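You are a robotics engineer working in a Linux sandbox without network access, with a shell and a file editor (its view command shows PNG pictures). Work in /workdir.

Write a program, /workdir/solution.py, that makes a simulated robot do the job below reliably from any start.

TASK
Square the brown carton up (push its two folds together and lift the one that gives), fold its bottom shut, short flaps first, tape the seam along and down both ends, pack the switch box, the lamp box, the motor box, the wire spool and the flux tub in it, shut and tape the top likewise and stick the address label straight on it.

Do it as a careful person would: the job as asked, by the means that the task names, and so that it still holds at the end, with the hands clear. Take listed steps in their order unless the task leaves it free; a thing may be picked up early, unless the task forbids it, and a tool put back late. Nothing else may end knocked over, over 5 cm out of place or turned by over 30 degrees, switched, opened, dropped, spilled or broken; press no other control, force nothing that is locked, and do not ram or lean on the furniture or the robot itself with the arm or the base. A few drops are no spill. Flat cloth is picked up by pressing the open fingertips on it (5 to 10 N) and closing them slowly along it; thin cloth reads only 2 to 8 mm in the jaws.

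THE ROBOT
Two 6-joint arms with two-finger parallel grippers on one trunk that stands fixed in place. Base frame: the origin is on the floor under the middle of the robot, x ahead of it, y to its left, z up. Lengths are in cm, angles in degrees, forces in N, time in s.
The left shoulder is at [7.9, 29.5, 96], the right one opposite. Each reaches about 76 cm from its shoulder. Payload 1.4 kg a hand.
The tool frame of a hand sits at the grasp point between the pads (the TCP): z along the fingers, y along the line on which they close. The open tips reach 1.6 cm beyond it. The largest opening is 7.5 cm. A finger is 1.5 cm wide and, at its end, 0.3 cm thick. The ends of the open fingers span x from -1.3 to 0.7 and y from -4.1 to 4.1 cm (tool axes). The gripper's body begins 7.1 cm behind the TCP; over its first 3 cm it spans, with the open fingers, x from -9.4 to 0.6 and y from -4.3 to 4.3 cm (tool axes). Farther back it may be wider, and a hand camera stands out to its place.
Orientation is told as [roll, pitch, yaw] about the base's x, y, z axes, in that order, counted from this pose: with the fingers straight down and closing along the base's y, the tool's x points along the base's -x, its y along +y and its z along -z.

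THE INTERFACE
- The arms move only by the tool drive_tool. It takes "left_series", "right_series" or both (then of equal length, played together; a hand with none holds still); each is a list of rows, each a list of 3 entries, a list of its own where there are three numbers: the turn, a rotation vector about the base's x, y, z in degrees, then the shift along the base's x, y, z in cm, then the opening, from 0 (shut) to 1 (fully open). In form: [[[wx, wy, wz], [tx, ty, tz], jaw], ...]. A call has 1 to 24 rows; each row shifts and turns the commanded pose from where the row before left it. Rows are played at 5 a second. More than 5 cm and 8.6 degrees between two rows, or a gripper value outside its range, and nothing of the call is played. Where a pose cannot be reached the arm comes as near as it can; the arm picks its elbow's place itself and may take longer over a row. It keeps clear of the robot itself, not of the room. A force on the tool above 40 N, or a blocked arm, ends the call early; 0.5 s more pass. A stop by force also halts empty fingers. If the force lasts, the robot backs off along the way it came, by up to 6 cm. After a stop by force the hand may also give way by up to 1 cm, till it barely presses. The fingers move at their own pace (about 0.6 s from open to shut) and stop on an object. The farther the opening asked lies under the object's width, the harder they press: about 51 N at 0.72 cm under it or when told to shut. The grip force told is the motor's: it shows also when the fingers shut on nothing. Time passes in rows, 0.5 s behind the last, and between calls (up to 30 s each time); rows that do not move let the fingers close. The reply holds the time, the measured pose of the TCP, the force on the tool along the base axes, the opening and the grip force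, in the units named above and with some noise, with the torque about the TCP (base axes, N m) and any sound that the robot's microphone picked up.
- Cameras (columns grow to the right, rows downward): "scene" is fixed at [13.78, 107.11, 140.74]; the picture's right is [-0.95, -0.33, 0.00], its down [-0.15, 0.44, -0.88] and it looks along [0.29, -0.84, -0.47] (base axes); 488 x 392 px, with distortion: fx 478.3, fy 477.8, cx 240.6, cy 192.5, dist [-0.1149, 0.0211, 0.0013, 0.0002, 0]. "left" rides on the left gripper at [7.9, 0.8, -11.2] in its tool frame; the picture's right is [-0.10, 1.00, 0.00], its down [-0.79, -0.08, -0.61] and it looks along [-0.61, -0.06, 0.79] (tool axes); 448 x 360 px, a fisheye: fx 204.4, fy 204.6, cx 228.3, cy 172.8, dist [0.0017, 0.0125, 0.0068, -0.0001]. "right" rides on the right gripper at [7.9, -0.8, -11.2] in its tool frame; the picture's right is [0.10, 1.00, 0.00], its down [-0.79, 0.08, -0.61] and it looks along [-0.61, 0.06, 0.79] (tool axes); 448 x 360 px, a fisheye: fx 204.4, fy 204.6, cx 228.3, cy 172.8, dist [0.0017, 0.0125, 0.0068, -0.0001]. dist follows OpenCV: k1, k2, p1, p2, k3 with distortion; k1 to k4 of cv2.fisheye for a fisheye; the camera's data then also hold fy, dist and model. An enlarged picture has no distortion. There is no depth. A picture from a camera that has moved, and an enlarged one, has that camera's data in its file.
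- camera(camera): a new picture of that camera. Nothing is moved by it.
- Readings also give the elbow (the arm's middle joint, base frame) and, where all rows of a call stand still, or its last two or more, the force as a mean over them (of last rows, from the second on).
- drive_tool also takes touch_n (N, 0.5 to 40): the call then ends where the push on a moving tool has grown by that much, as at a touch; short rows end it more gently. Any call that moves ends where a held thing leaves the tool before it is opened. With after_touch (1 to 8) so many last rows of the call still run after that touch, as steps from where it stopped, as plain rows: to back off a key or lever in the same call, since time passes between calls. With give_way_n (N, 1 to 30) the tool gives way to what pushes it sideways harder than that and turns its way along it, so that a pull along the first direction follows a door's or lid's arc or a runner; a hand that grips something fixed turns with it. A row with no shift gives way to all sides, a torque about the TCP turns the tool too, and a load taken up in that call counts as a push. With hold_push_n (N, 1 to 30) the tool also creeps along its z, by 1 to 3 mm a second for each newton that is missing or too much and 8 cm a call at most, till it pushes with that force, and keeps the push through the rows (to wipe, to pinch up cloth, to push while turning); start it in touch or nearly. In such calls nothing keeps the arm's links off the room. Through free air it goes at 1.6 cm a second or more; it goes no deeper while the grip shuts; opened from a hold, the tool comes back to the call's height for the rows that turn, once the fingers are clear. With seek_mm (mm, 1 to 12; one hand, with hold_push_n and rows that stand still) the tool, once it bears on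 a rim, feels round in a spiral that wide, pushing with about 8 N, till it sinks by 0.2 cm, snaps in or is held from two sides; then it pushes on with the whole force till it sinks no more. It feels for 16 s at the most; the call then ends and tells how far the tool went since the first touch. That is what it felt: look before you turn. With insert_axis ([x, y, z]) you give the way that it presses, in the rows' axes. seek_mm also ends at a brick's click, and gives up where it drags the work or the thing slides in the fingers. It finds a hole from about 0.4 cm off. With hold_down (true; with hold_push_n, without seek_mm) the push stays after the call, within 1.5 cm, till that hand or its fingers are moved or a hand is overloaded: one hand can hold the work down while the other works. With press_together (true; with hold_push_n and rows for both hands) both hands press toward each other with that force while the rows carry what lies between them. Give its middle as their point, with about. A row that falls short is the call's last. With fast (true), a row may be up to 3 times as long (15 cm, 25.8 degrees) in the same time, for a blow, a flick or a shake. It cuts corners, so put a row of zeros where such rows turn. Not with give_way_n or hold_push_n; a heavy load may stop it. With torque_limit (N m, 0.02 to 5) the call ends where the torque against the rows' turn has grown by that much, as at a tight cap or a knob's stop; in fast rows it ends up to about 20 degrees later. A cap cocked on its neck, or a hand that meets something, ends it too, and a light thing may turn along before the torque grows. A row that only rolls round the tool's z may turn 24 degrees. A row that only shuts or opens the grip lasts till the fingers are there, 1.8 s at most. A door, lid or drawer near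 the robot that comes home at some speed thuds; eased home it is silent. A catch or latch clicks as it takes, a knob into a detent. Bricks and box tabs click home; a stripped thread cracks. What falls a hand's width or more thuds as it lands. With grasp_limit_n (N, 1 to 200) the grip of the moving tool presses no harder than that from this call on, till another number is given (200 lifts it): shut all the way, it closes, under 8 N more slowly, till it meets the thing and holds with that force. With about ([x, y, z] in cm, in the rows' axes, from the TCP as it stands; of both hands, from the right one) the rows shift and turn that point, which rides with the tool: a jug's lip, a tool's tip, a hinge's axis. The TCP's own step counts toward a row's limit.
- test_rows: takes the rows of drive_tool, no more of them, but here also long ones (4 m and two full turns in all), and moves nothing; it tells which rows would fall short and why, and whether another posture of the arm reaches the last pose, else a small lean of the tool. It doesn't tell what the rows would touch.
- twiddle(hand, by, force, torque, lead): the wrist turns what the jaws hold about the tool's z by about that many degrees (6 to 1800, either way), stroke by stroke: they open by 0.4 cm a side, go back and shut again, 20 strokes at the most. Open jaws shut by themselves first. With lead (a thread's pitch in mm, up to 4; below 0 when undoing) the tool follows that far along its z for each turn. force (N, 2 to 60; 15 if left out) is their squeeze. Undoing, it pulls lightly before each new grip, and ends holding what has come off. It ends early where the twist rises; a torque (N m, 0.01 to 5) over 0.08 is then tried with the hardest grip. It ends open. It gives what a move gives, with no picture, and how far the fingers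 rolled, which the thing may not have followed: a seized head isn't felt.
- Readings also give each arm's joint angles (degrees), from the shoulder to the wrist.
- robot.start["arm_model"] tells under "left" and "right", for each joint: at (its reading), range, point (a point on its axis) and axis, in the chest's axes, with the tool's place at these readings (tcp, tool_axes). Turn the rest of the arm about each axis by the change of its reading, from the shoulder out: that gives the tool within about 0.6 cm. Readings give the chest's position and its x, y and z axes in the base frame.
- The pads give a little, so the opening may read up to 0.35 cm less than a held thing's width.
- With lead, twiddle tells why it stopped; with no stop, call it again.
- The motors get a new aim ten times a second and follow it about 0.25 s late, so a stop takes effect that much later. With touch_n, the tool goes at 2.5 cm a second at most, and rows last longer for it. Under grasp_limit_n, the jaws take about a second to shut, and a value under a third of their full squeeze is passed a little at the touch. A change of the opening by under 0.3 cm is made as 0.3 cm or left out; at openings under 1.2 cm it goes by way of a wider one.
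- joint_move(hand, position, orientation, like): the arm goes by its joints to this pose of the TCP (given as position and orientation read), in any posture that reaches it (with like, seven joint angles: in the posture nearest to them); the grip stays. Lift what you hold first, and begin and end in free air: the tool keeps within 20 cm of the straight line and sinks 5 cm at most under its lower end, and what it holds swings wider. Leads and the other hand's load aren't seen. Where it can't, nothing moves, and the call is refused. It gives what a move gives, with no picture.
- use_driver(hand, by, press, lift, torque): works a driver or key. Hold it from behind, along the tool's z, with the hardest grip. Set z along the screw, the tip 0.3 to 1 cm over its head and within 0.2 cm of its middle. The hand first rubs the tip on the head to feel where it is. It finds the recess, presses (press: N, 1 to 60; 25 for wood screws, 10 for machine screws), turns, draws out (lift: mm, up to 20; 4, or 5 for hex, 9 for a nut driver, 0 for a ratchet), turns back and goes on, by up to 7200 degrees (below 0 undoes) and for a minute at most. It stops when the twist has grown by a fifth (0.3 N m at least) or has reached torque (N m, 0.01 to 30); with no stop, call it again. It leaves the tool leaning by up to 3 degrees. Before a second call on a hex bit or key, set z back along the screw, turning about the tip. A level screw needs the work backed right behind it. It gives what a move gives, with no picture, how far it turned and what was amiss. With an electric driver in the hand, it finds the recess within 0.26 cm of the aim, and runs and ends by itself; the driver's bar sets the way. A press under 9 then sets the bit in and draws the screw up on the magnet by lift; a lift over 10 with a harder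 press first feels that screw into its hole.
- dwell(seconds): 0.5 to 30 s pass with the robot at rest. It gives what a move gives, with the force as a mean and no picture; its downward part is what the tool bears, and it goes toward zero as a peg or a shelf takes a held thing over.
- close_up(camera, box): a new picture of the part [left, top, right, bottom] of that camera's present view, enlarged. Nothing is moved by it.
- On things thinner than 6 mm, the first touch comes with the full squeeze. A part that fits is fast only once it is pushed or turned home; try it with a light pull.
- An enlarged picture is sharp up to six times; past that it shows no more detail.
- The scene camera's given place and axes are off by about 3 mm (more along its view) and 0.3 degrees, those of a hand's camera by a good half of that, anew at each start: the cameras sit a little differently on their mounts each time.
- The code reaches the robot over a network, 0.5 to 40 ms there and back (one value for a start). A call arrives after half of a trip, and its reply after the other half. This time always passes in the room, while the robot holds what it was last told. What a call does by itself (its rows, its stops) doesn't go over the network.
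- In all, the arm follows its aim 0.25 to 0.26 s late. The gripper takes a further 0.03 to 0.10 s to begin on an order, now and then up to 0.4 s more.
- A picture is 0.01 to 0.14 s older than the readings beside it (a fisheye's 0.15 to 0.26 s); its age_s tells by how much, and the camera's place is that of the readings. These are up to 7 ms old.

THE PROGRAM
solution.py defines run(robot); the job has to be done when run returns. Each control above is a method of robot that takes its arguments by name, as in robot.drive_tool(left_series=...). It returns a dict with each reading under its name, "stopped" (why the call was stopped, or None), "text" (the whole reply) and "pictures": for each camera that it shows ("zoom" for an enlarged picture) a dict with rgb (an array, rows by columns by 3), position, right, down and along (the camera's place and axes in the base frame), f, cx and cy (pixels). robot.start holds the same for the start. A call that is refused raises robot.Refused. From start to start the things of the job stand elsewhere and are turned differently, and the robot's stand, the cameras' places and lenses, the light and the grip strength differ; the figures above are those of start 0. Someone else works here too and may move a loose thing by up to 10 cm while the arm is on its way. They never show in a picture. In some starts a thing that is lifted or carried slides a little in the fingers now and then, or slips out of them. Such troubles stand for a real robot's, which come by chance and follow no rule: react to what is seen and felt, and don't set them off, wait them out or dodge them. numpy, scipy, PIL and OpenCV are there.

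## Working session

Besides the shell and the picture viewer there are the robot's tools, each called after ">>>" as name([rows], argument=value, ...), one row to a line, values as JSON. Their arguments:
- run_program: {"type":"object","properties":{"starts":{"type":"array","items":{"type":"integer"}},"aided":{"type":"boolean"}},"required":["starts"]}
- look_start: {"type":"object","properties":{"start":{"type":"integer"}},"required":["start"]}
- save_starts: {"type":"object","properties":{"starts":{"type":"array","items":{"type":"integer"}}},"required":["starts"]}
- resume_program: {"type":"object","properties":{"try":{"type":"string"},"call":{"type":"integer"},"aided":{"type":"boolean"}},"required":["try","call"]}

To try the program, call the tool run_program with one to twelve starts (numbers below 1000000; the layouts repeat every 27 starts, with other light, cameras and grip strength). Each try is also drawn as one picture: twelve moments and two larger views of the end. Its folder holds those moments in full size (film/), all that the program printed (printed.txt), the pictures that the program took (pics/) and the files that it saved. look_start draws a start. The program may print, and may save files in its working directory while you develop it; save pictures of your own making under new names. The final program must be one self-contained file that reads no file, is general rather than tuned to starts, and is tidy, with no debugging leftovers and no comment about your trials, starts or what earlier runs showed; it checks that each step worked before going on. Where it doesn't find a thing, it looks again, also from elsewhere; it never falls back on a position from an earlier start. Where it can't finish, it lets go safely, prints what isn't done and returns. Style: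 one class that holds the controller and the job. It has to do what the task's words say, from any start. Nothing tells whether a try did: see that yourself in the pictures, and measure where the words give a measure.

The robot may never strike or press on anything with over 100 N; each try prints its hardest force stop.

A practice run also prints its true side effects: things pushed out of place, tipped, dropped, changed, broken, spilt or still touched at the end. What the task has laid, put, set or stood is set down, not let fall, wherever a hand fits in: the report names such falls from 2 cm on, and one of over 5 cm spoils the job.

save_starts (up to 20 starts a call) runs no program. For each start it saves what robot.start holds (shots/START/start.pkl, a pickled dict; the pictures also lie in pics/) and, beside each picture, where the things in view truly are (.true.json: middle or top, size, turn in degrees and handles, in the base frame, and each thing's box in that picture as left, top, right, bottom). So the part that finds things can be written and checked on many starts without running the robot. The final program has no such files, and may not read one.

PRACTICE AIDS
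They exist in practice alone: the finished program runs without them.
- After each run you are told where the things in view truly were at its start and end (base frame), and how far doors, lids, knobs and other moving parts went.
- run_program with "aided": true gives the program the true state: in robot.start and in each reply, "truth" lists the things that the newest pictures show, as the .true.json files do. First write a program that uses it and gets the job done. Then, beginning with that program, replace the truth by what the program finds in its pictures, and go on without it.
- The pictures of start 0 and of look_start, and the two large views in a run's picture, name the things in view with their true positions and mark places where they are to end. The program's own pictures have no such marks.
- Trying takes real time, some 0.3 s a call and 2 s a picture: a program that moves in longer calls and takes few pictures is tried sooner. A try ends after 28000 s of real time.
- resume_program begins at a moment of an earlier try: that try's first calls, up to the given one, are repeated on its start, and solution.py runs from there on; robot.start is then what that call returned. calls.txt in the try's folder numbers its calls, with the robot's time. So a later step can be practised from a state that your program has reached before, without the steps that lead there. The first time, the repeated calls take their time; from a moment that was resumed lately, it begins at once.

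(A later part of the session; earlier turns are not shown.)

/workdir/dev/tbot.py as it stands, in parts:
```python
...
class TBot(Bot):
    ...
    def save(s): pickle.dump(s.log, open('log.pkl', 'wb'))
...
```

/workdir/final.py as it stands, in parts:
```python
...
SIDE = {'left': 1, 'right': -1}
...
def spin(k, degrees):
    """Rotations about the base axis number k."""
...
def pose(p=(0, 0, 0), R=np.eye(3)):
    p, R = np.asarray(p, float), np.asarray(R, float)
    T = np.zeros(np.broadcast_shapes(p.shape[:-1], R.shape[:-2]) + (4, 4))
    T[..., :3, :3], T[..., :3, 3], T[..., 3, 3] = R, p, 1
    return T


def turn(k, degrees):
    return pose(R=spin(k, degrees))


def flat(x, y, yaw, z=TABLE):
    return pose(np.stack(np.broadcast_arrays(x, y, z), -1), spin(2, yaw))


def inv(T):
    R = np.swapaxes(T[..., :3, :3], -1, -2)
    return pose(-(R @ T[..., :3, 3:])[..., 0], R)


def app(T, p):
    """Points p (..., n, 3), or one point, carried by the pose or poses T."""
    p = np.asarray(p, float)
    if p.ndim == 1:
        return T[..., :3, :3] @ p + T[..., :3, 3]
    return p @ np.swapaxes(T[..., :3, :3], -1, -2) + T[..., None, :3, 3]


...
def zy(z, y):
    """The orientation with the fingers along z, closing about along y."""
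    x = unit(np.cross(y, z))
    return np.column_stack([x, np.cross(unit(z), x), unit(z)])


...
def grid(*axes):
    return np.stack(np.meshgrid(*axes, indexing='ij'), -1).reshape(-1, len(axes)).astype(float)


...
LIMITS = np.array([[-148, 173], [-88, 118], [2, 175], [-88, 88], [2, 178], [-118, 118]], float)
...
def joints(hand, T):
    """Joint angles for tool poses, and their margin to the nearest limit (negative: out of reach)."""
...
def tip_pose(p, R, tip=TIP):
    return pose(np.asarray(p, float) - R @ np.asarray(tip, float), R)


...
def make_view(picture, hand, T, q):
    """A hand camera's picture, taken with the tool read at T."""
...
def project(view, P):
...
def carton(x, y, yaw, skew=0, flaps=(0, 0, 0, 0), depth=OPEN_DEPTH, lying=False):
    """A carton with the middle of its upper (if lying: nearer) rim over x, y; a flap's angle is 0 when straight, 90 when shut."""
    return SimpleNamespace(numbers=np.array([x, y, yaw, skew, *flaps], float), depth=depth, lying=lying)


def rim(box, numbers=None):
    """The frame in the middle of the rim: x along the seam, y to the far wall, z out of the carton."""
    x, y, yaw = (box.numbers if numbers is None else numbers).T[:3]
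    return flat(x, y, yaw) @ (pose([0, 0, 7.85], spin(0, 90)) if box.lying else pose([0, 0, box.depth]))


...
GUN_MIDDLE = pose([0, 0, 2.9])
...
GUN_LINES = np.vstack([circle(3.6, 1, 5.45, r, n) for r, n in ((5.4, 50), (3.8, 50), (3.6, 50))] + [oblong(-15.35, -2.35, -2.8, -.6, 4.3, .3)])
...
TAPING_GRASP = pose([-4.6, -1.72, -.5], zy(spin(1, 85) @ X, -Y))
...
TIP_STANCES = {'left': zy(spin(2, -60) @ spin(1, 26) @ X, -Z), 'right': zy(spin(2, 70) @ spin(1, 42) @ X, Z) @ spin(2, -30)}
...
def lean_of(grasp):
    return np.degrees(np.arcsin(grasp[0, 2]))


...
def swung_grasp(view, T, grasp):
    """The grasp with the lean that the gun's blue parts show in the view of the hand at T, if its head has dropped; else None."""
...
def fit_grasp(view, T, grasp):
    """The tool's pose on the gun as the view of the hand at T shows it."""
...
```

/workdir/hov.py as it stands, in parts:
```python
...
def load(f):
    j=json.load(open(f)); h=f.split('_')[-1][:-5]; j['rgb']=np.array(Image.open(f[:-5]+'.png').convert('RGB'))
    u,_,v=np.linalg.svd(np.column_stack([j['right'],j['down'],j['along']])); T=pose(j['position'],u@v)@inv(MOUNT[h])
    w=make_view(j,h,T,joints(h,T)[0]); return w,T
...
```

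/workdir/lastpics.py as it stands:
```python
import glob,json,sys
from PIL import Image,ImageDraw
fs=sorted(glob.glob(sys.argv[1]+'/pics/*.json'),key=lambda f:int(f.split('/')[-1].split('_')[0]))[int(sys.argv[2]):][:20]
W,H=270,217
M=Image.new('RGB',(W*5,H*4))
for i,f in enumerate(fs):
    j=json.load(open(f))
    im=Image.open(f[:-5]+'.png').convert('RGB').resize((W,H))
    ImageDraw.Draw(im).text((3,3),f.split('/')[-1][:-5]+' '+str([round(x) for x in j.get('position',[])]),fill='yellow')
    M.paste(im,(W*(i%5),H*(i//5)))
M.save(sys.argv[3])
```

View /workdir/m1.png

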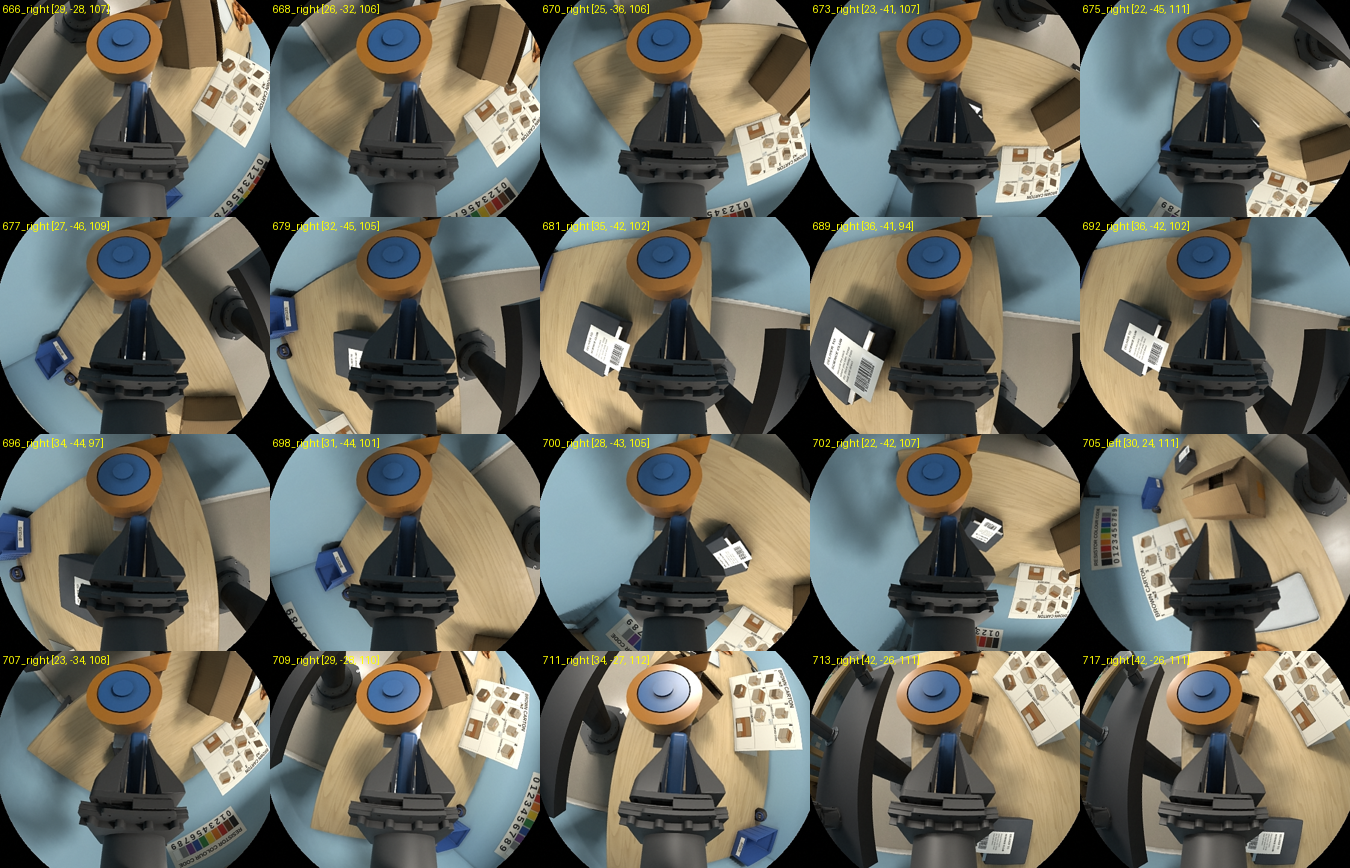

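View /workdir/m2.png

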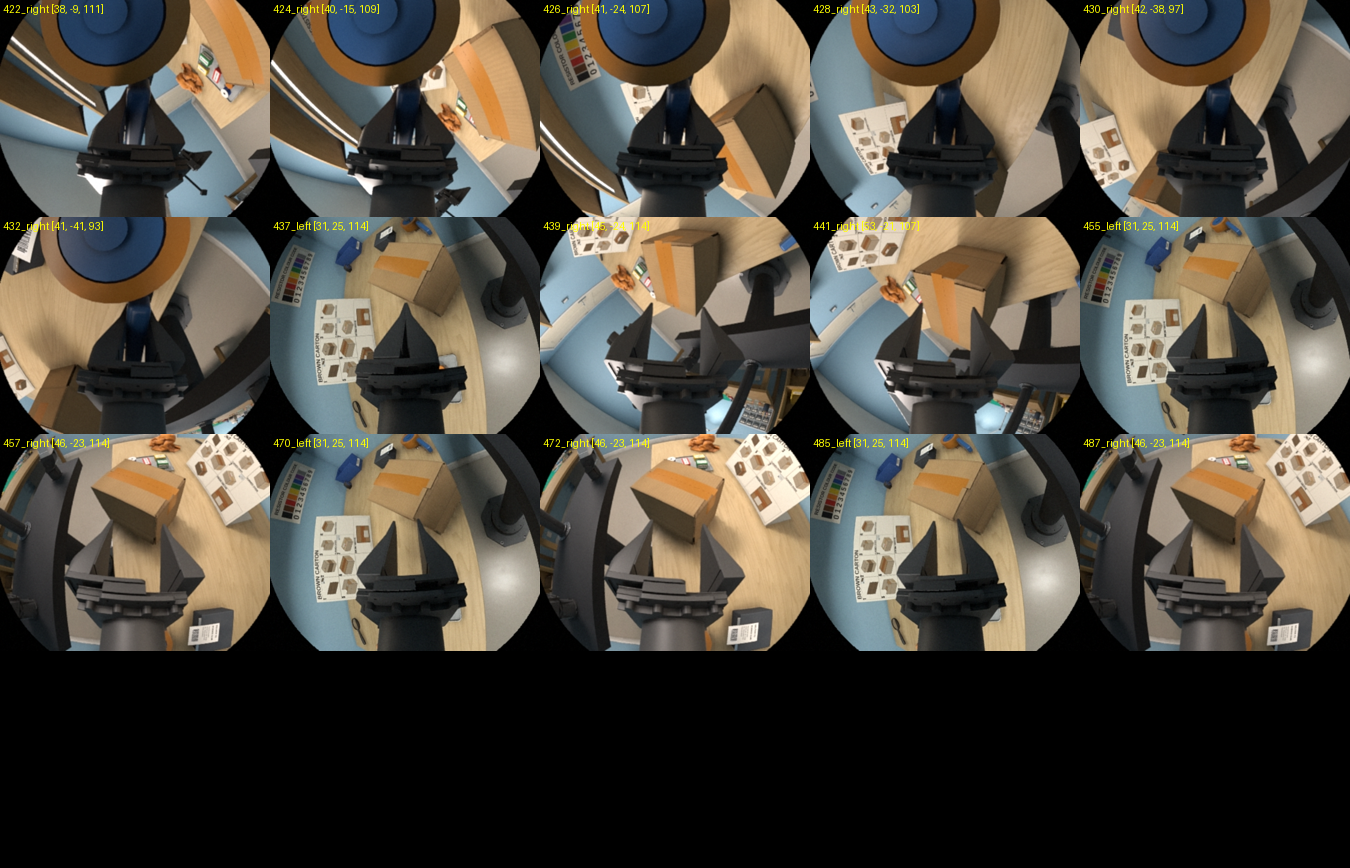

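```bash
cd /workdir && export OMP_NUM_THREADS=1 OPENBLAS_NUM_THREADS=1; python lastpics.py runs/136_start70203 -64 m1.png; sed -n '525,575p' runs/136_start70203/calls.txt | awk '{printf "%s:%s ", $1, substr($4,1,3)}'; echo; sed -n '965,1021p;1256,1280p' final.py; sed -n '144,165p;496,527p' final.py; grep -n "^REST\|^OPEN_DEPTH\|^SHUT_DEPTH\|^TABLE\|^SPOT\|^TIP_STANCES" final.py; sed -n '658,668p' final.py; ls *.py | tr '\n' ' '
```

```text
525:cam 526:dri 527:dri 528:dri 529:cam 530:dri 531:cam 532:dri 533:cam 534:dri 535:dri 536:cam 537:dri 538:cam 539:dri 540:cam 541:dri 542:cam 543:dri 544:cam 545:dri 546:cam 547:dri 548:dwe 549:joi 550:cam 551:dri 552:dri 553:cam 554:dri 555:cam 556:dri 557:cam 558:dri 559:cam 560:dri 561:cam 562:dri 563:cam 564:dri 565:cam 566:dri 567:cam 568:dri 569:cam 570:dri 571:cam 572:dri 573:dwe 574:joi 575:dri 
    def __init__(self, robot):
        self.robot, self.now = robot, dict(robot.start)
        self.aim = {hand: self.read(hand) for hand in HANDS}
        self.jaw = dict.fromkeys(HANDS, 0.0)
        self.load = dict.fromkeys(HANDS, NO_LOAD)
        self.error = dict.fromkeys(HANDS, 0 * ERROR_SIZES)
        self.gain = dict.fromkeys(HANDS, 1.0)
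        self.kinds = dict(THINGS)
        self.mount, self.places, self.fixed, self.adrift, self.rows = {}, {}, [], set(), 24
        self.held = self.lost_at = self.label_grasp = None
        self.box = self.grasp = self.spot = self.flat_spot = self.gun_home = self.gun_spot = self.edge = None

    # ------------------------------------------------------------ readings

    def call(self, control, **arguments):
        reply = getattr(self.robot, control)(**arguments)
        self.now.update(reply)
        return reply

    def read(self, hand):
        return pose(self.now[hand + '_position'], rpy(*self.now[hand + '_orientation']))

    def tool(self, hand):
        return true_tool(hand, joints(hand, self.read(hand))[0], self.error[hand])

    def tip(self, hand, tip=TIP):
        return app(self.tool(hand), tip)

    def width(self, hand):
        return self.now[hand + '_width']

    def sounds(self):
        return ' '.join(re.findall(r'heard: (.*)', self.now['text']))

    def posture(self, hand):
        return joints(hand, self.tool(hand))[0]

    def reach(self, hand, T):
        """Joint angles for true poses, and how far the motors then are from their limits."""
        Q, margin = joints(hand, T)
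        motors = Q - joint_error(hand, Q, self.error[hand])
        return Q, np.minimum(margin + 2, np.minimum(motors - LIMITS[:, 0], LIMITS[:, 1] - motors).min(-1))

    def balls(self, hand, width=None):
        return np.vstack([hand_balls(hand, self.width(hand) if width is None else width), self.load[hand]])

    def arm(self, hand):
        return arm_balls(hand, self.posture(hand), self.balls(hand))

    def things(self, *but):
        return [box for name, T in self.places.items() if name not in but for box in placed_blocks(T, self.kinds[name].blocks)]

    def room(self, *but):
        return BODY + [BENCH] + self.fixed + self.things(*but) + (plates(self.box) if self.box and 'carton' not in but else [])

    # ------------------------------------------------------------ moving

    def share_out_bench(self):
        """Chooses where the carton is squared, where it then stands and where the gun lies in between."""
        boxes = self.fixed + self.things('flat carton', 'tape gun')
        flat_room, standing_room = [block(-18, 18, -13.1, 13.1, 0, 1), block(-28, 27, -3, 9.5, 0, 1)], [block(-11.5, 11.5, -10, 13, 0, 1), block(0, 20, -3, 3, 0, 1)]
        spots = []
        for blocks, best, yaw in ((flat_room, (45.5, 0), -90), (standing_room, (max(43, self.edge + 11.5), 0), WORK_YAW)):
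            G = grid(span(best[0], 2, 1), span(best[1], 16, 1), [yaw])
            spots.append(G[np.argmin(cramping(flat(*G.T), blocks, boxes, 3) + np.abs(G[:, :2] - best) @ [.6, .3])])
        self.flat_spot, self.spot = spots
        way = slide_way(place_of(self.places['flat carton']), self.flat_spot, flat_room[:1], boxes)
        taken = [box for place in way[::4] for box in placed_blocks(flat(*place), flat_room[:1])]
        taken += placed_blocks(flat(*self.flat_spot), flat_room) + placed_blocks(flat(*self.spot), [block(-15, 15, -13, 13, 0, 1)])
        T = flat(*grid(np.arange(self.edge, 60, 1.5), np.arange(-75, -15, 1.5), np.arange(-120, 61, 7.5)).T)
        Q, margin = self.reach('right', np.array([shifted(T @ GUN_MIDDLE @ grasp, Z * up) for up in (0, 7) for grasp in (CARRYING_GRASP, TAPING_GRASP)]))
        footing = app(T, [[-3, -3, 0], [-3, 3, 0], [11, -5, 0], [8, 4, 0]])[..., 0].min(-1) - self.edge
        fit_for = np.flatnonzero((margin.min(0) > 3) & (footing > 1))
        folded = np.maximum(Q[:, fit_for, 2].max(0) - 138, 0)
        score = np.minimum(margin.min(0)[fit_for], 12) / 4 + np.minimum(footing[fit_for], 3) / 2 - folded / 6
        score -= cramping(T[fit_for], THINGS['tape gun'].blocks, boxes + taken, 3)
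        best = np.argsort(-score)[:200]
        gap = clearance('right', Q[:2, fit_for[best]], hand_balls('right', 6), BODY + boxes).min(0)
        self.gun_spot = T[fit_for[best[np.argmax(score[best] + np.minimum(gap, 3))]]]

    # ------------------------------------------------------------ the tape gun


def tool_at(hand, Q):
    return links(hand, Q)[-1]


def joints(hand, T):
    """Joint angles for tool poses, and their margin to the nearest limit (negative: out of reach)."""
    side = SIDE[hand]
    W = app(T, WRIST) - foot(hand)
    heading = np.degrees(np.arctan2(W[..., 1], W[..., 0]))
    M = spin(2, -heading) @ T[..., :3, :3]
    pitch = np.arctan2(M[..., 0, 2], M[..., 2, 2])
    pitch = np.where(pitch < -1, pitch + 2 * np.pi, pitch)
    out, up = norm(W[..., :2]) - 2 - LINK * np.sin(pitch), W[..., 2] - LINK * np.cos(pitch)
    far = np.hypot(out, up)
    elbow = np.arccos(np.clip((far ** 2 - UPPER ** 2 - FORE ** 2) / (2 * UPPER * FORE), -1, 1))
    lift = np.arctan2(out, up) - np.arctan2(FORE * np.sin(elbow), UPPER + FORE * np.cos(elbow))
    Q = np.stack([-side * heading, np.degrees(lift), np.degrees(elbow) + BEND, np.degrees(pitch - lift - elbow) - BEND,
                  90 + side * np.degrees(np.arcsin(np.clip(M[..., 1, 2], -1, 1))),
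                  -side * np.degrees(np.arctan2(M[..., 1, 0], M[..., 1, 1]))], -1)
    return Q, np.minimum(np.minimum(Q - LIMITS[:, 0], LIMITS[:, 1] - Q).min(-1), 4 * (UPPER + FORE - far))

        else:
            total = sum(agreement(v, lines[:, s], blur).sum(-1) for v, s in zip(views, seen) if s.any())
            out.append(np.zeros(len(part)) + total / (sum(s.sum() for s in seen) + 5))
    return np.concatenate(out)


def fit(views, model, guess, doubt, solids=None, blurs=(.8, .5, .3, .15, 0, 0), pull=.01, tries=300):
    """The numbers near guess with which model's outlines lie best on the views' edges, and how well they do."""
    rng = np.random.default_rng(0)
    guess, doubt = np.asarray(guess, float), np.asarray(doubt, float)
    best, spread = guess, np.diag(doubt)
    for blur in blurs:
        P = model(best[None])[0, :, :3]
        seen = [in_sight(v, P, solids(best) if solids else []) for v in views]
        guesses = np.vstack([best, best + rng.normal(size=(tries, len(best))) @ spread])
        score = rating(views, model, guesses, blur, seen)
        order = np.argsort(pull * (((guesses - guess) / (doubt + 1e-9)) ** 2).sum(1) - score)
        best, off = guesses[order[0]], guesses[order[:tries // 20]] - guesses[order[0]]
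        spread = np.linalg.cholesky(off.T @ off / len(off) + np.diag(doubt / 40 + 1e-9) ** 2).T
    return best, score[order[0]]


# ---------------------------------------------------------------- the things on the bench

WOOD = np.array([170, 148, 108])
# Red and blue against green and the lightness, as logarithms; the spread of tint and of lightness; how much richer it may look.
COLOURS = dict(wood=(.13, -.29, 5, .04, .3, 1), card=(.18, -.36, 5, .04, .3, 1), steel=(-.02, -.04, 5.25, .06, .25, 1),
               white=(-.02, -.05, 5.55, .08, .35, 2), dark=(-.05, 0, 4.4, .08, .35, 1), blue=(-.33, .29, 4.6, .15, .5, 1.4),
               orange=(.33, -.68, 4.8, .14, .55, 1.5), red=(.6, -.09, 4.85, .22, .45, 2), yellow=(.11, -.7, 5.1, .15, .45, 1.6),
               green=(-.3, -.24, 4.95, .15, .5, 1.8))


16:TABLE = 74.0
847:REST = np.array([-25, -5, 105, 66, 88, -15.])
877:TIP_STANCES = {'left': zy(spin(2, -60) @ spin(1, 26) @ X, -Z), 'right': zy(spin(2, 70) @ spin(1, 42) @ X, Z) @ spin(2, -30)}
def carton(x, y, yaw, skew=0, flaps=(0, 0, 0, 0), depth=OPEN_DEPTH, lying=False):
    """A carton with the middle of its upper (if lying: nearer) rim over x, y; a flap's angle is 0 when straight, 90 when shut."""
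    return SimpleNamespace(numbers=np.array([x, y, yaw, skew, *flaps], float), depth=depth, lying=lying)


def rim(box, numbers=None):
    """The frame in the middle of the rim: x along the seam, y to the far wall, z out of the carton."""
    x, y, yaw = (box.numbers if numbers is None else numbers).T[:3]
    return flat(x, y, yaw) @ (pose([0, 0, 7.85], spin(0, 90)) if box.lying else pose([0, 0, box.depth]))


build.py ed.py fake.py final.py final_v125.py final_v131.py hov.py lastpics.py lay.py mk.py mont.py solution.py stub.py t.py t1.py t10.py t11.py t12.py t13.py t14.py t15.py t16.py t17.py t18.py t19.py t2.py t20.py t21.py t22.py t23.py t24.py t3.py t4.py t5.py t6.py t9.py unused.py ver.py 
```

View /workdir/m1.png

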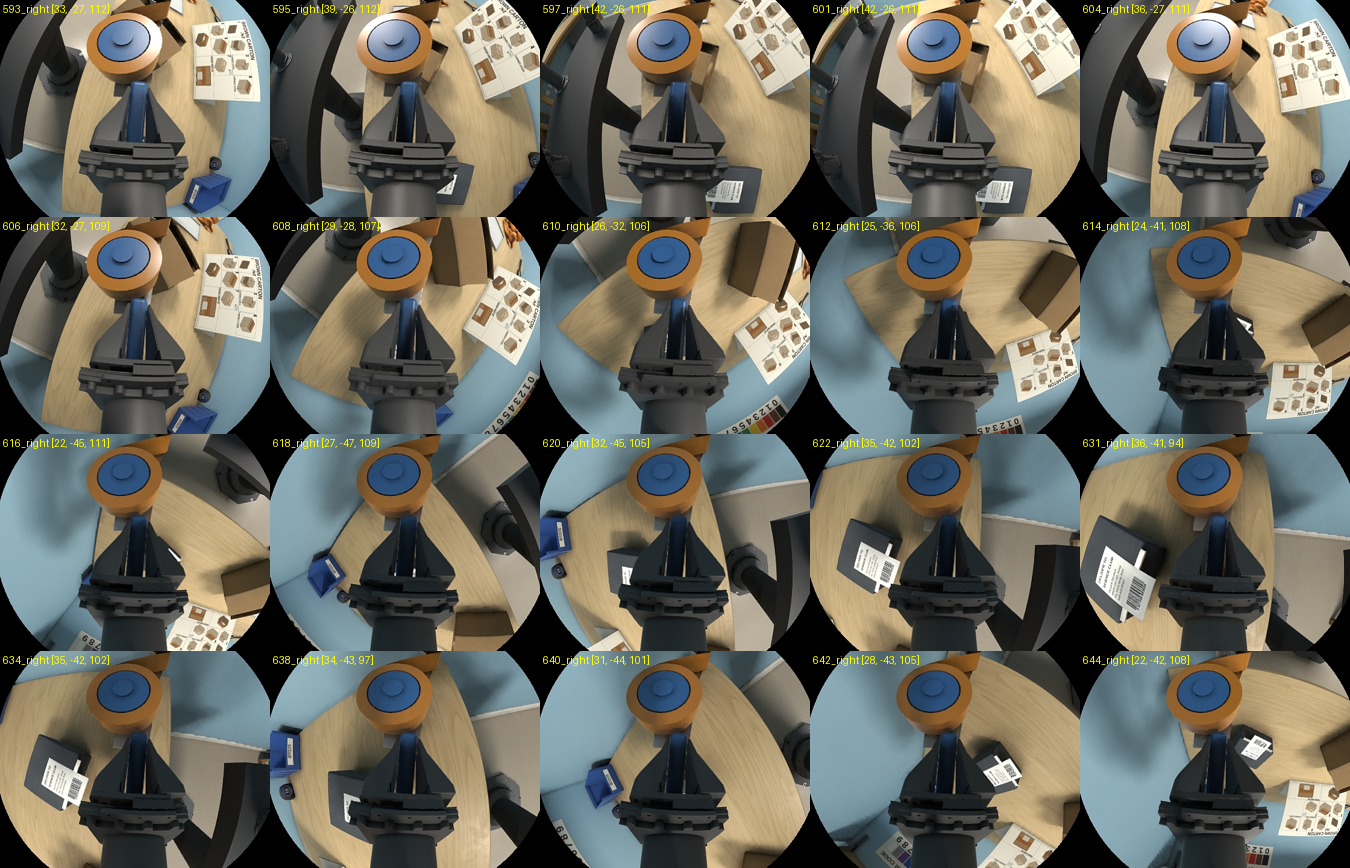

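```bash
cd /workdir && export OMP_NUM_THREADS=1 OPENBLAS_NUM_THREADS=1; python lastpics.py runs/136_start70203 -84 m1.png; sed -n '490,526p' runs/136_start70203/calls.txt | awk '{printf "%s:%s ", $1, substr($4,1,3)}'; echo; cat fake.py | head -40; cat t24.py | head -40; sed -n '244,252p;314,325p' final.py; cat runs/136_start70203/pics/597_right.json; grep -n "^WORK_YAW" final.py
```

```text
490:dri 491:dri 492:dri 493:cam 494:dri 495:cam 496:dri 497:dri 498:cam 499:dri 500:cam 501:dri 502:cam 503:dri 504:dri 505:cam 506:dri 507:cam 508:dri 509:cam 510:dri 511:cam 512:dri 513:dri 514:dri 515:cam 516:dwe 517:joi 518:dri 519:dri 520:dwe 521:joi 522:cam 523:dri 524:dri 525:cam 526:dri 
"""kinematic stand-in for the robot, to catch slips of the pen"""
import sys; sys.path.insert(0,'/workdir/src')
from devrun import *
import lib
n=int(sys.argv[1]); os.makedirs('/tmp/fake_start%d'%n,exist_ok=True); os.chdir('/tmp/fake_start%d'%n)
V,truth=balanced(n); found={**pickle.load(open('/workdir/found0.pkl','rb')),**pickle.load(open('/workdir/found1.pkl','rb'))}[n]
lib.loaded=lambda h,T,*l: T
lib.swung_grasp=lambda *a:None
lib.fit_carton=lambda v,b,*a:(b,.8); lib.search_carton=lambda v,b,w:[b]; lib.evidence=lambda v,b:50; lib.tape_shown=lambda v,b:np.ones(3); lib.fit_label=lambda *a:(np.zeros(6),1)
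class Fake:
    def __init__(s): s.T={h:tool_at(h,REST) for h in HANDS}; s.w={h:0 for h in HANDS}; s.t=0; s.start=s.reply()
    def reply(s):
        r=dict(time_s=s.t,stopped=None,text='heard: rip, snap')
        for h in HANDS: r[h+'_position']=s.T[h][:3,3]; r[h+'_orientation']=Rotation.from_matrix(s.T[h][:3,:3]@DOWN).as_euler('xyz',degrees=True); r[h+'_width']=s.w[h]
        return r
    Refused=KeyError
    def dwell(s,seconds): s.t+=seconds; return s.reply()
    def drive_tool(s,**k):
        for h in HANDS:
            for w,t,j in k.get(h+'_series',[]):
                assert norm(w)<8.6 and norm(t)<5 and 0<=j<=1
                s.T[h]=pose(s.T[h][:3,3]+t,rmat(w)@s.T[h][:3,:3]); s.w[h]=max(j*7.5,getattr(s,'obj',{}).get(h,0))
        s.t+=.5+.2*max(len(k.get(h+'_series',[])) for h in HANDS); return s.reply()
class FDev(Dev):
    def flush(s): pass
    def see(s,h): s.pics=getattr(s,'pics',0)+1
    def look(s,h,t,far,az=0,el=90,lee=25):
        Dev.look(s,h,t,far,az,el,lee); d=(s.tool(h)@s.mount[h])[:3,3]-t; s.log('  looked',h,s.where()[8:],'%.0f %.0f %.0f want'%(norm(d),np.degrees(np.arctan2(d[1],d[0])),np.degrees(np.arcsin(unit(d)[2]))),round(far),round(az),el)
    def check_gun(s): pass
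    def in_carton(s,name):
        S=rim(s.box)
        if name=='lamp box':
            for el in (90,105): s.look('left', app(S, -9 * Z), 32, yaw_of(S), el, 8)
        return True
    def measure_carton(s,*a,**k): return Packer.measure_carton(s,*a,**k)
    def find(s,name,hand): s.look(hand,app(s.places[name],Z*THINGS[name].level),22+.6*norm(THINGS[name].lines[:,:2]).max()); return s.places[name]
    def still_there(s,name,hand): s.robot.obj={hand:2.6 if name=='tape gun' else s.plan_pick(name)[2]}; return True
    def grip(s,h,j,**k):
        Dev.grip(s,h,j,**k); 
        if j>0: s.robot.obj={}
import sys; sys.path.insert(0,'/workdir/src')
from lib import *
G=grid([39,42,44.5,47.1],[-6.5,-3,0,3.5],[-43,-35,-27])
S=np.array([flat(*g,85.3) for g in G])
m=np.array([joints('left',S@tip_pose([-1,6.5,3],spin(2,b)@SIDE_HOLD))[1] for b in (0,4,8,12,16)]); print(np.sort(m.max(0)).round()[:8], np.bincount(np.minimum(m,10).argmax(0)))
for n in (45,47,49,50,46):
    d=pickle.load(open('runs/123_start%d/state_15.pkl'%n,'rb')); p=Packer.__new__(Packer); p.__dict__.update(d['state'])
    print(n,p.box.numbers.round())
    def stance(hand, angle):
            s = np.interp(angle, SHORT_ANGLES, range(3))
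            A, B = SHORT_STANCES[hand][min(int(s), 1):][:2]
            return blend(pose(R=A), pose(R=B), s - min(int(s), 1))[:3, :3]
    on=p.on_flaps((L,R),stance,5.8,.5)
    for hand,a in zip(HANDS,p.box.numbers[4:6]):
        for out in (1.6,3,4.5):
            r=[]
            for back in (0,2,4,6):
                T=on(hand,a,out,4.8)[0]@pose(-back*Z); Q,m=p.reach(hand,T); B=hand_balls(hand,0)
                P,rr=arm_balls(hand,Q,B); g=np.array([box_gap(P,*b)-rr for b in p.room()]); i,j=np.unravel_index(g.argmin(),g.shape)
                r.append('%.1f(m%.0f b%d/%d ball%d)'%(clearance(hand,Q,B,p.room()),m,i,len(g),j))
            if n in(47,49): print('  ',hand,out,*r)
def make_view(picture, hand, T, q):
    """A hand camera's picture, taken with the tool read at T."""
    u, _, v = np.linalg.svd(np.column_stack([picture['right'], picture['down'], picture['along']]))
    return SimpleNamespace(
        hand=hand, q=q, rgb=np.asarray(picture['rgb']), mount=inv(T) @ pose(picture['position'], u @ v), T=pose(picture['position'], u @ v),
        f=np.array([picture['f'], picture.get('fy', picture['f'])]), centre=np.array([picture['cx'], picture['cy']]),
        dist=picture['dist'] if picture.get('model') == 'fisheye' else None, free=None)


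def true_tool(hand, Q, error):
    return shifted(tool_at(hand, Q + joint_error(hand, Q, error)), stand_error(hand, error))


def place_views(views, errors):
    for hand in HANDS:
        own, error = [v for v in views if v.hand == hand], errors[hand]
        if own:
            for view, T in zip(own, true_tool(hand, np.array([v.q for v in own]), error)):
                view.T = T @ view.mount @ pose(error[9:12], rmat(error[12:15]))


{"position": [41.9, -25.85, 110.71], "right": [0.9858, -0.1371, -0.0977], "down": [-0.1633, -0.9197, -0.357], "along": [-0.0409, 0.3679, -0.9289], "f": 204.4, "cx": 228.3, "cy": 172.8, "fy": 204.6, "dist": [0.0017, 0.0125, 0.0068, -0.0001], "model": "fisheye", "age_s": 0.205}852:WORK_YAW = -35
```

View /workdir/m1.png

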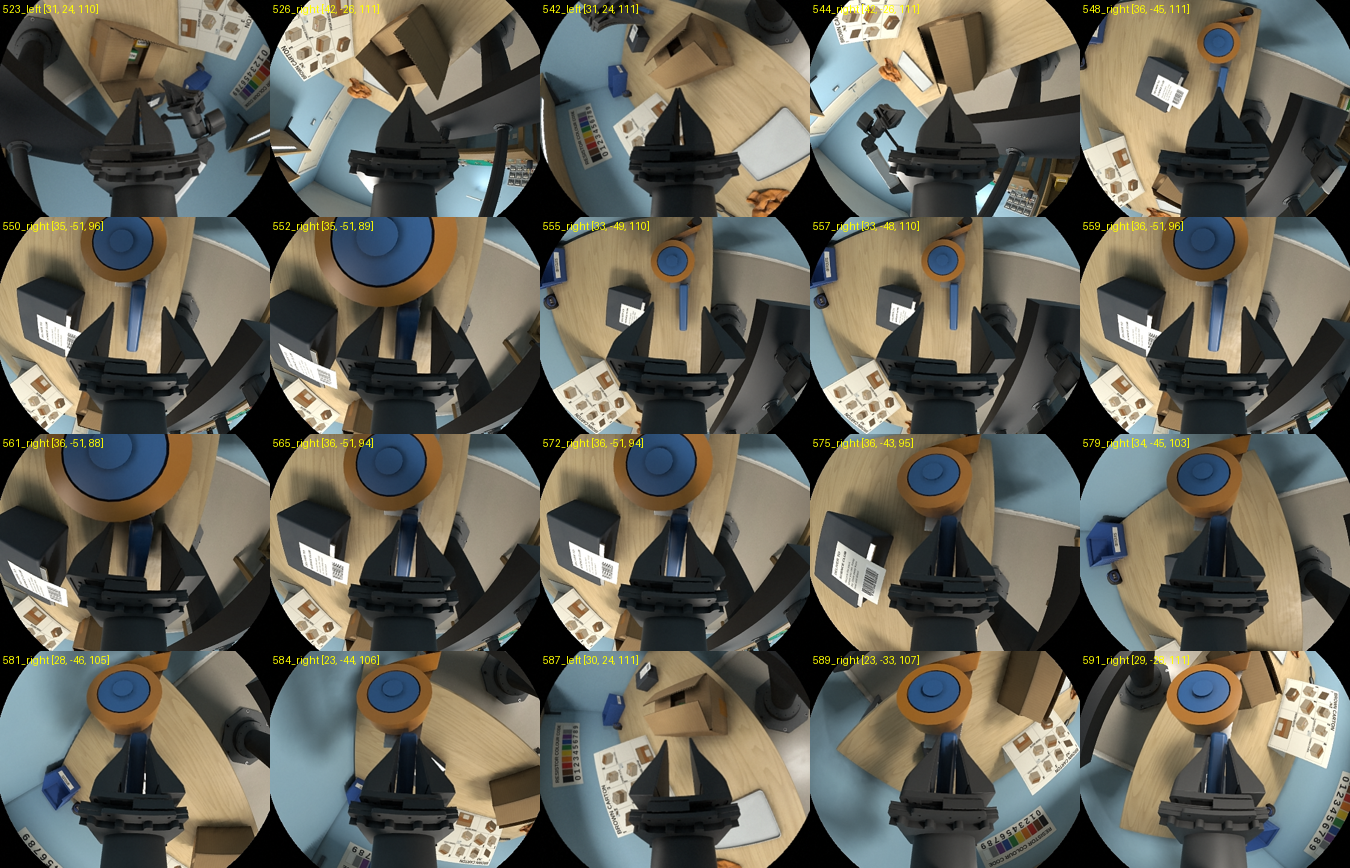

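```bash
cd /workdir && export OMP_NUM_THREADS=1 OPENBLAS_NUM_THREADS=1; diff final.py runs/134_start40520/solution.py | tail -50; cat > t25.py <<'E'
import json,numpy as np
from PIL import Image,ImageDraw
from final import *
import final
def mount():
    R=np.column_stack([[.10,1,0],[-.79,.08,-.61],[-.61,.06,.79]]);u,_,v=np.linalg.svd(R);return pose([7.9,-.8,-11.2],u@v)
def view(d,n):
    p=json.load(open(f'runs/{d}/pics/{n}_right.json')); p['rgb']=np.array(Image.open(f'runs/{d}/pics/{n}_right.png').convert('RGB'))
    v=make_view(p,'right',np.eye(4),None); T=v.T@inv(mount()); v.rgb=v.rgb.astype(np.float32); v.free=np.ones(v.rgb.shape[:2],bool); return v,T
M=Image.new('RGB',(448*3,360*2)); g=TAPING_GRASP
for i,n in enumerate((561,565,572,575,622,631)):
    v,T=view('136_start70203',n)
    s=swung_grasp(v,T,g); g=fit_grasp(v,T,g if s is None else s)
    print(n,s is not None and lean_of(s).round(),lean_of(g).round(),g[:3,3].round(1),'tcp',T[:3,3].round(1),'z',T[:3,2].round(2),'gun x',(T@inv(g))[:3,0].round(2),joints('right',T))
    im=Image.fromarray(v.rgb.astype(np.uint8)); D=ImageDraw.Draw(im)
    for q in project(v,app(T@inv(g)@inv(GUN_MIDDLE),GUN_LINES[:,:3])): D.point(tuple(q),'red')
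    M.paste(im,(448*(i%3),360*(i//3)))
M.save('m.png')
# slide
for start in ([45,2.5,-42],[45,2.5,-45],[44,2,-42]):
  for goal in ([49,0,-35],[50,0,-35],[48,-3,-35]):
    box=carton(*start,flaps=(90,)*4); start=np.array(start,float); goal=np.array(goal,float)
    def contact(hand,s,gap,R):
        wall=rim(box,start+s*(goal-start))@turn(2,90+90*SIDE[hand]); return wall@tip_pose([0,-8.15-gap,-.45*box.depth],R)
    G=grid(np.arange(-45,46,15),np.arange(15,46,10),np.arange(-180,180,30)); st=spin(2,90+G[:,0])@spin(1,G[:,1])@zy(X,Y)@spin(2,G[:,2])
    Q,m=joints('left',np.array([contact('left',s,gap,st) for s,gap in ((0,0),(0,2.5),(.5,0),(1,0),(1,2.5))]))
    print(start,goal,m.min(0).max().round(1),end='; ')
  G0=flat(*start); T=tip_pose(app(G0,[0,7.85+2.8,13.3]),G0[:3,:3]@TIP_STANCES['left']); print('tip',joints('left',T))
print(LIMITS)
E
python t25.py
```

```text
<         elif hand == 'right' and self.label_grasp is not None:
<             return self.nudge(hand, 6 * Z, .7)
<         elif hand == 'left' and self.held:
<             name, self.held, self.lost_at = self.held, None, flat(*place_of(T), TABLE + .2)
<             if not empty:
<                 self.rise(hand)
<                 return self.put_in(name, np.degrees(np.arcsin(norm(T[:2, 2]))), self.width(hand))
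<         self.load[hand] = NO_LOAD
<         self.grip(hand, max(self.jaw[hand], .35))
<         self.drive({hand: shifted(T @ pose(-3 * Z), 2 * Z)}, 1.5)
< 
<     def let_go(self):
<         for action in (self.free_hand, self.retire):
<             for hand in HANDS:
<                 try:
<                     action(hand)
<                 except Exception as trouble:
<                     print('While letting go: %s.' % trouble)
< 
<     def attempt(self, text, step):
<         for again in range(4):
<             try:
<                 if again and self.box and 'flat carton' not in self.places:
<                     self.measure_carton((L, R, N, F) if self.box.numbers[4:].min() < 80 else (), 2)
<                 step()
<                 return True
<             except Exception as trouble:
<                 print('Trouble in %s: %s.' % (text, trouble))
<                 self.let_go()
<         return False
< 
<     def work(self):
<         steps = self.steps()
<         while steps and self.attempt(*steps[0]):
<             steps.pop(0)
<         print('Not done: %s.' % ', '.join(text for text, _ in steps) if steps else 'The carton is packed, taped and labelled.')
< 
< 
---
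> import sys; sys.path.insert(0,'/workdir/src')
> from devrun import *
1945c4,9
<     Packer(robot).work()
---
>     t=robot.start['time_s']; robot.start['time_s']=0; s=Dev(robot); s.now['time_s']=t
>     s.__dict__.update(pickle.load(open('/workdir/st40520.pkl','rb'))); s.stage=12; s.jaw['left']=5.8/7.5
>     if t<800:
>         T=s.plan_pick('switch box')[0]; s.aim['left']=reading_for('left',T,s.error['left']); s.log('come_down',s.come_down('switch box','left',T,0))
>     else: s.jaw['left']=0; s.let_go(); s.measure_carton((L,R,N,F),2)
>     DEV['upto']=13 if t<800 else 15; s.go()Traceback (most recent call last):
  File "/workdir/t25.py", line 13, in <module>
    s=swung_grasp(v,T,g); g=fit_grasp(v,T,g if s is None else s)
                            ~~~~~~~~~^^^^^^^^^^^^^^^^^^^^^^^^^^^
  File "/workdir/final.py", line 929, in fit_grasp
    best, score = fit([view], model, np.zeros(4), [.4, .08, .3, 6], blurs=(.4, .3, .2, .1, .05, 0, 0), tries=500)
                  ~~~^^^^^^^^^^^^^^^^^^^^^^^^^^^^^^^^^^^^^^^^^^^^^^^^^^^^^^^^^^^^^^^^^^^^^^^^^^^^^^^^^^^^^^^^^^^^
  File "/workdir/final.py", line 509, in fit
    seen = [in_sight(v, P, solids(best) if solids else []) for v in views]
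            ~~~~~~~~^^^^^^^^^^^^^^^^^^^^^^^^^^^^^^^^^^^^^^
  File "/workdir/final.py", line 468, in in_sight
    seen = sample(view.free, project(view, P), cv2.INTER_NEAREST) > 0
           ~~~~~~^^^^^^^^^^^^^^^^^^^^^^^^^^^^^^^^^^^^^^^^^^^^^^^^
  File "/workdir/final.py", line 268, in sample
    out = cv2.remap(image, rows, None, how)
cv2.error: OpenCV(4.12.0) :-1: error: (-5:Bad argument) in function 'remap'
> Overload resolution failed:
>  - src data type = bool is not supported
>  - Expected Ptr<cv::UMat> for argument 'src'
```

View /workdir/m.png

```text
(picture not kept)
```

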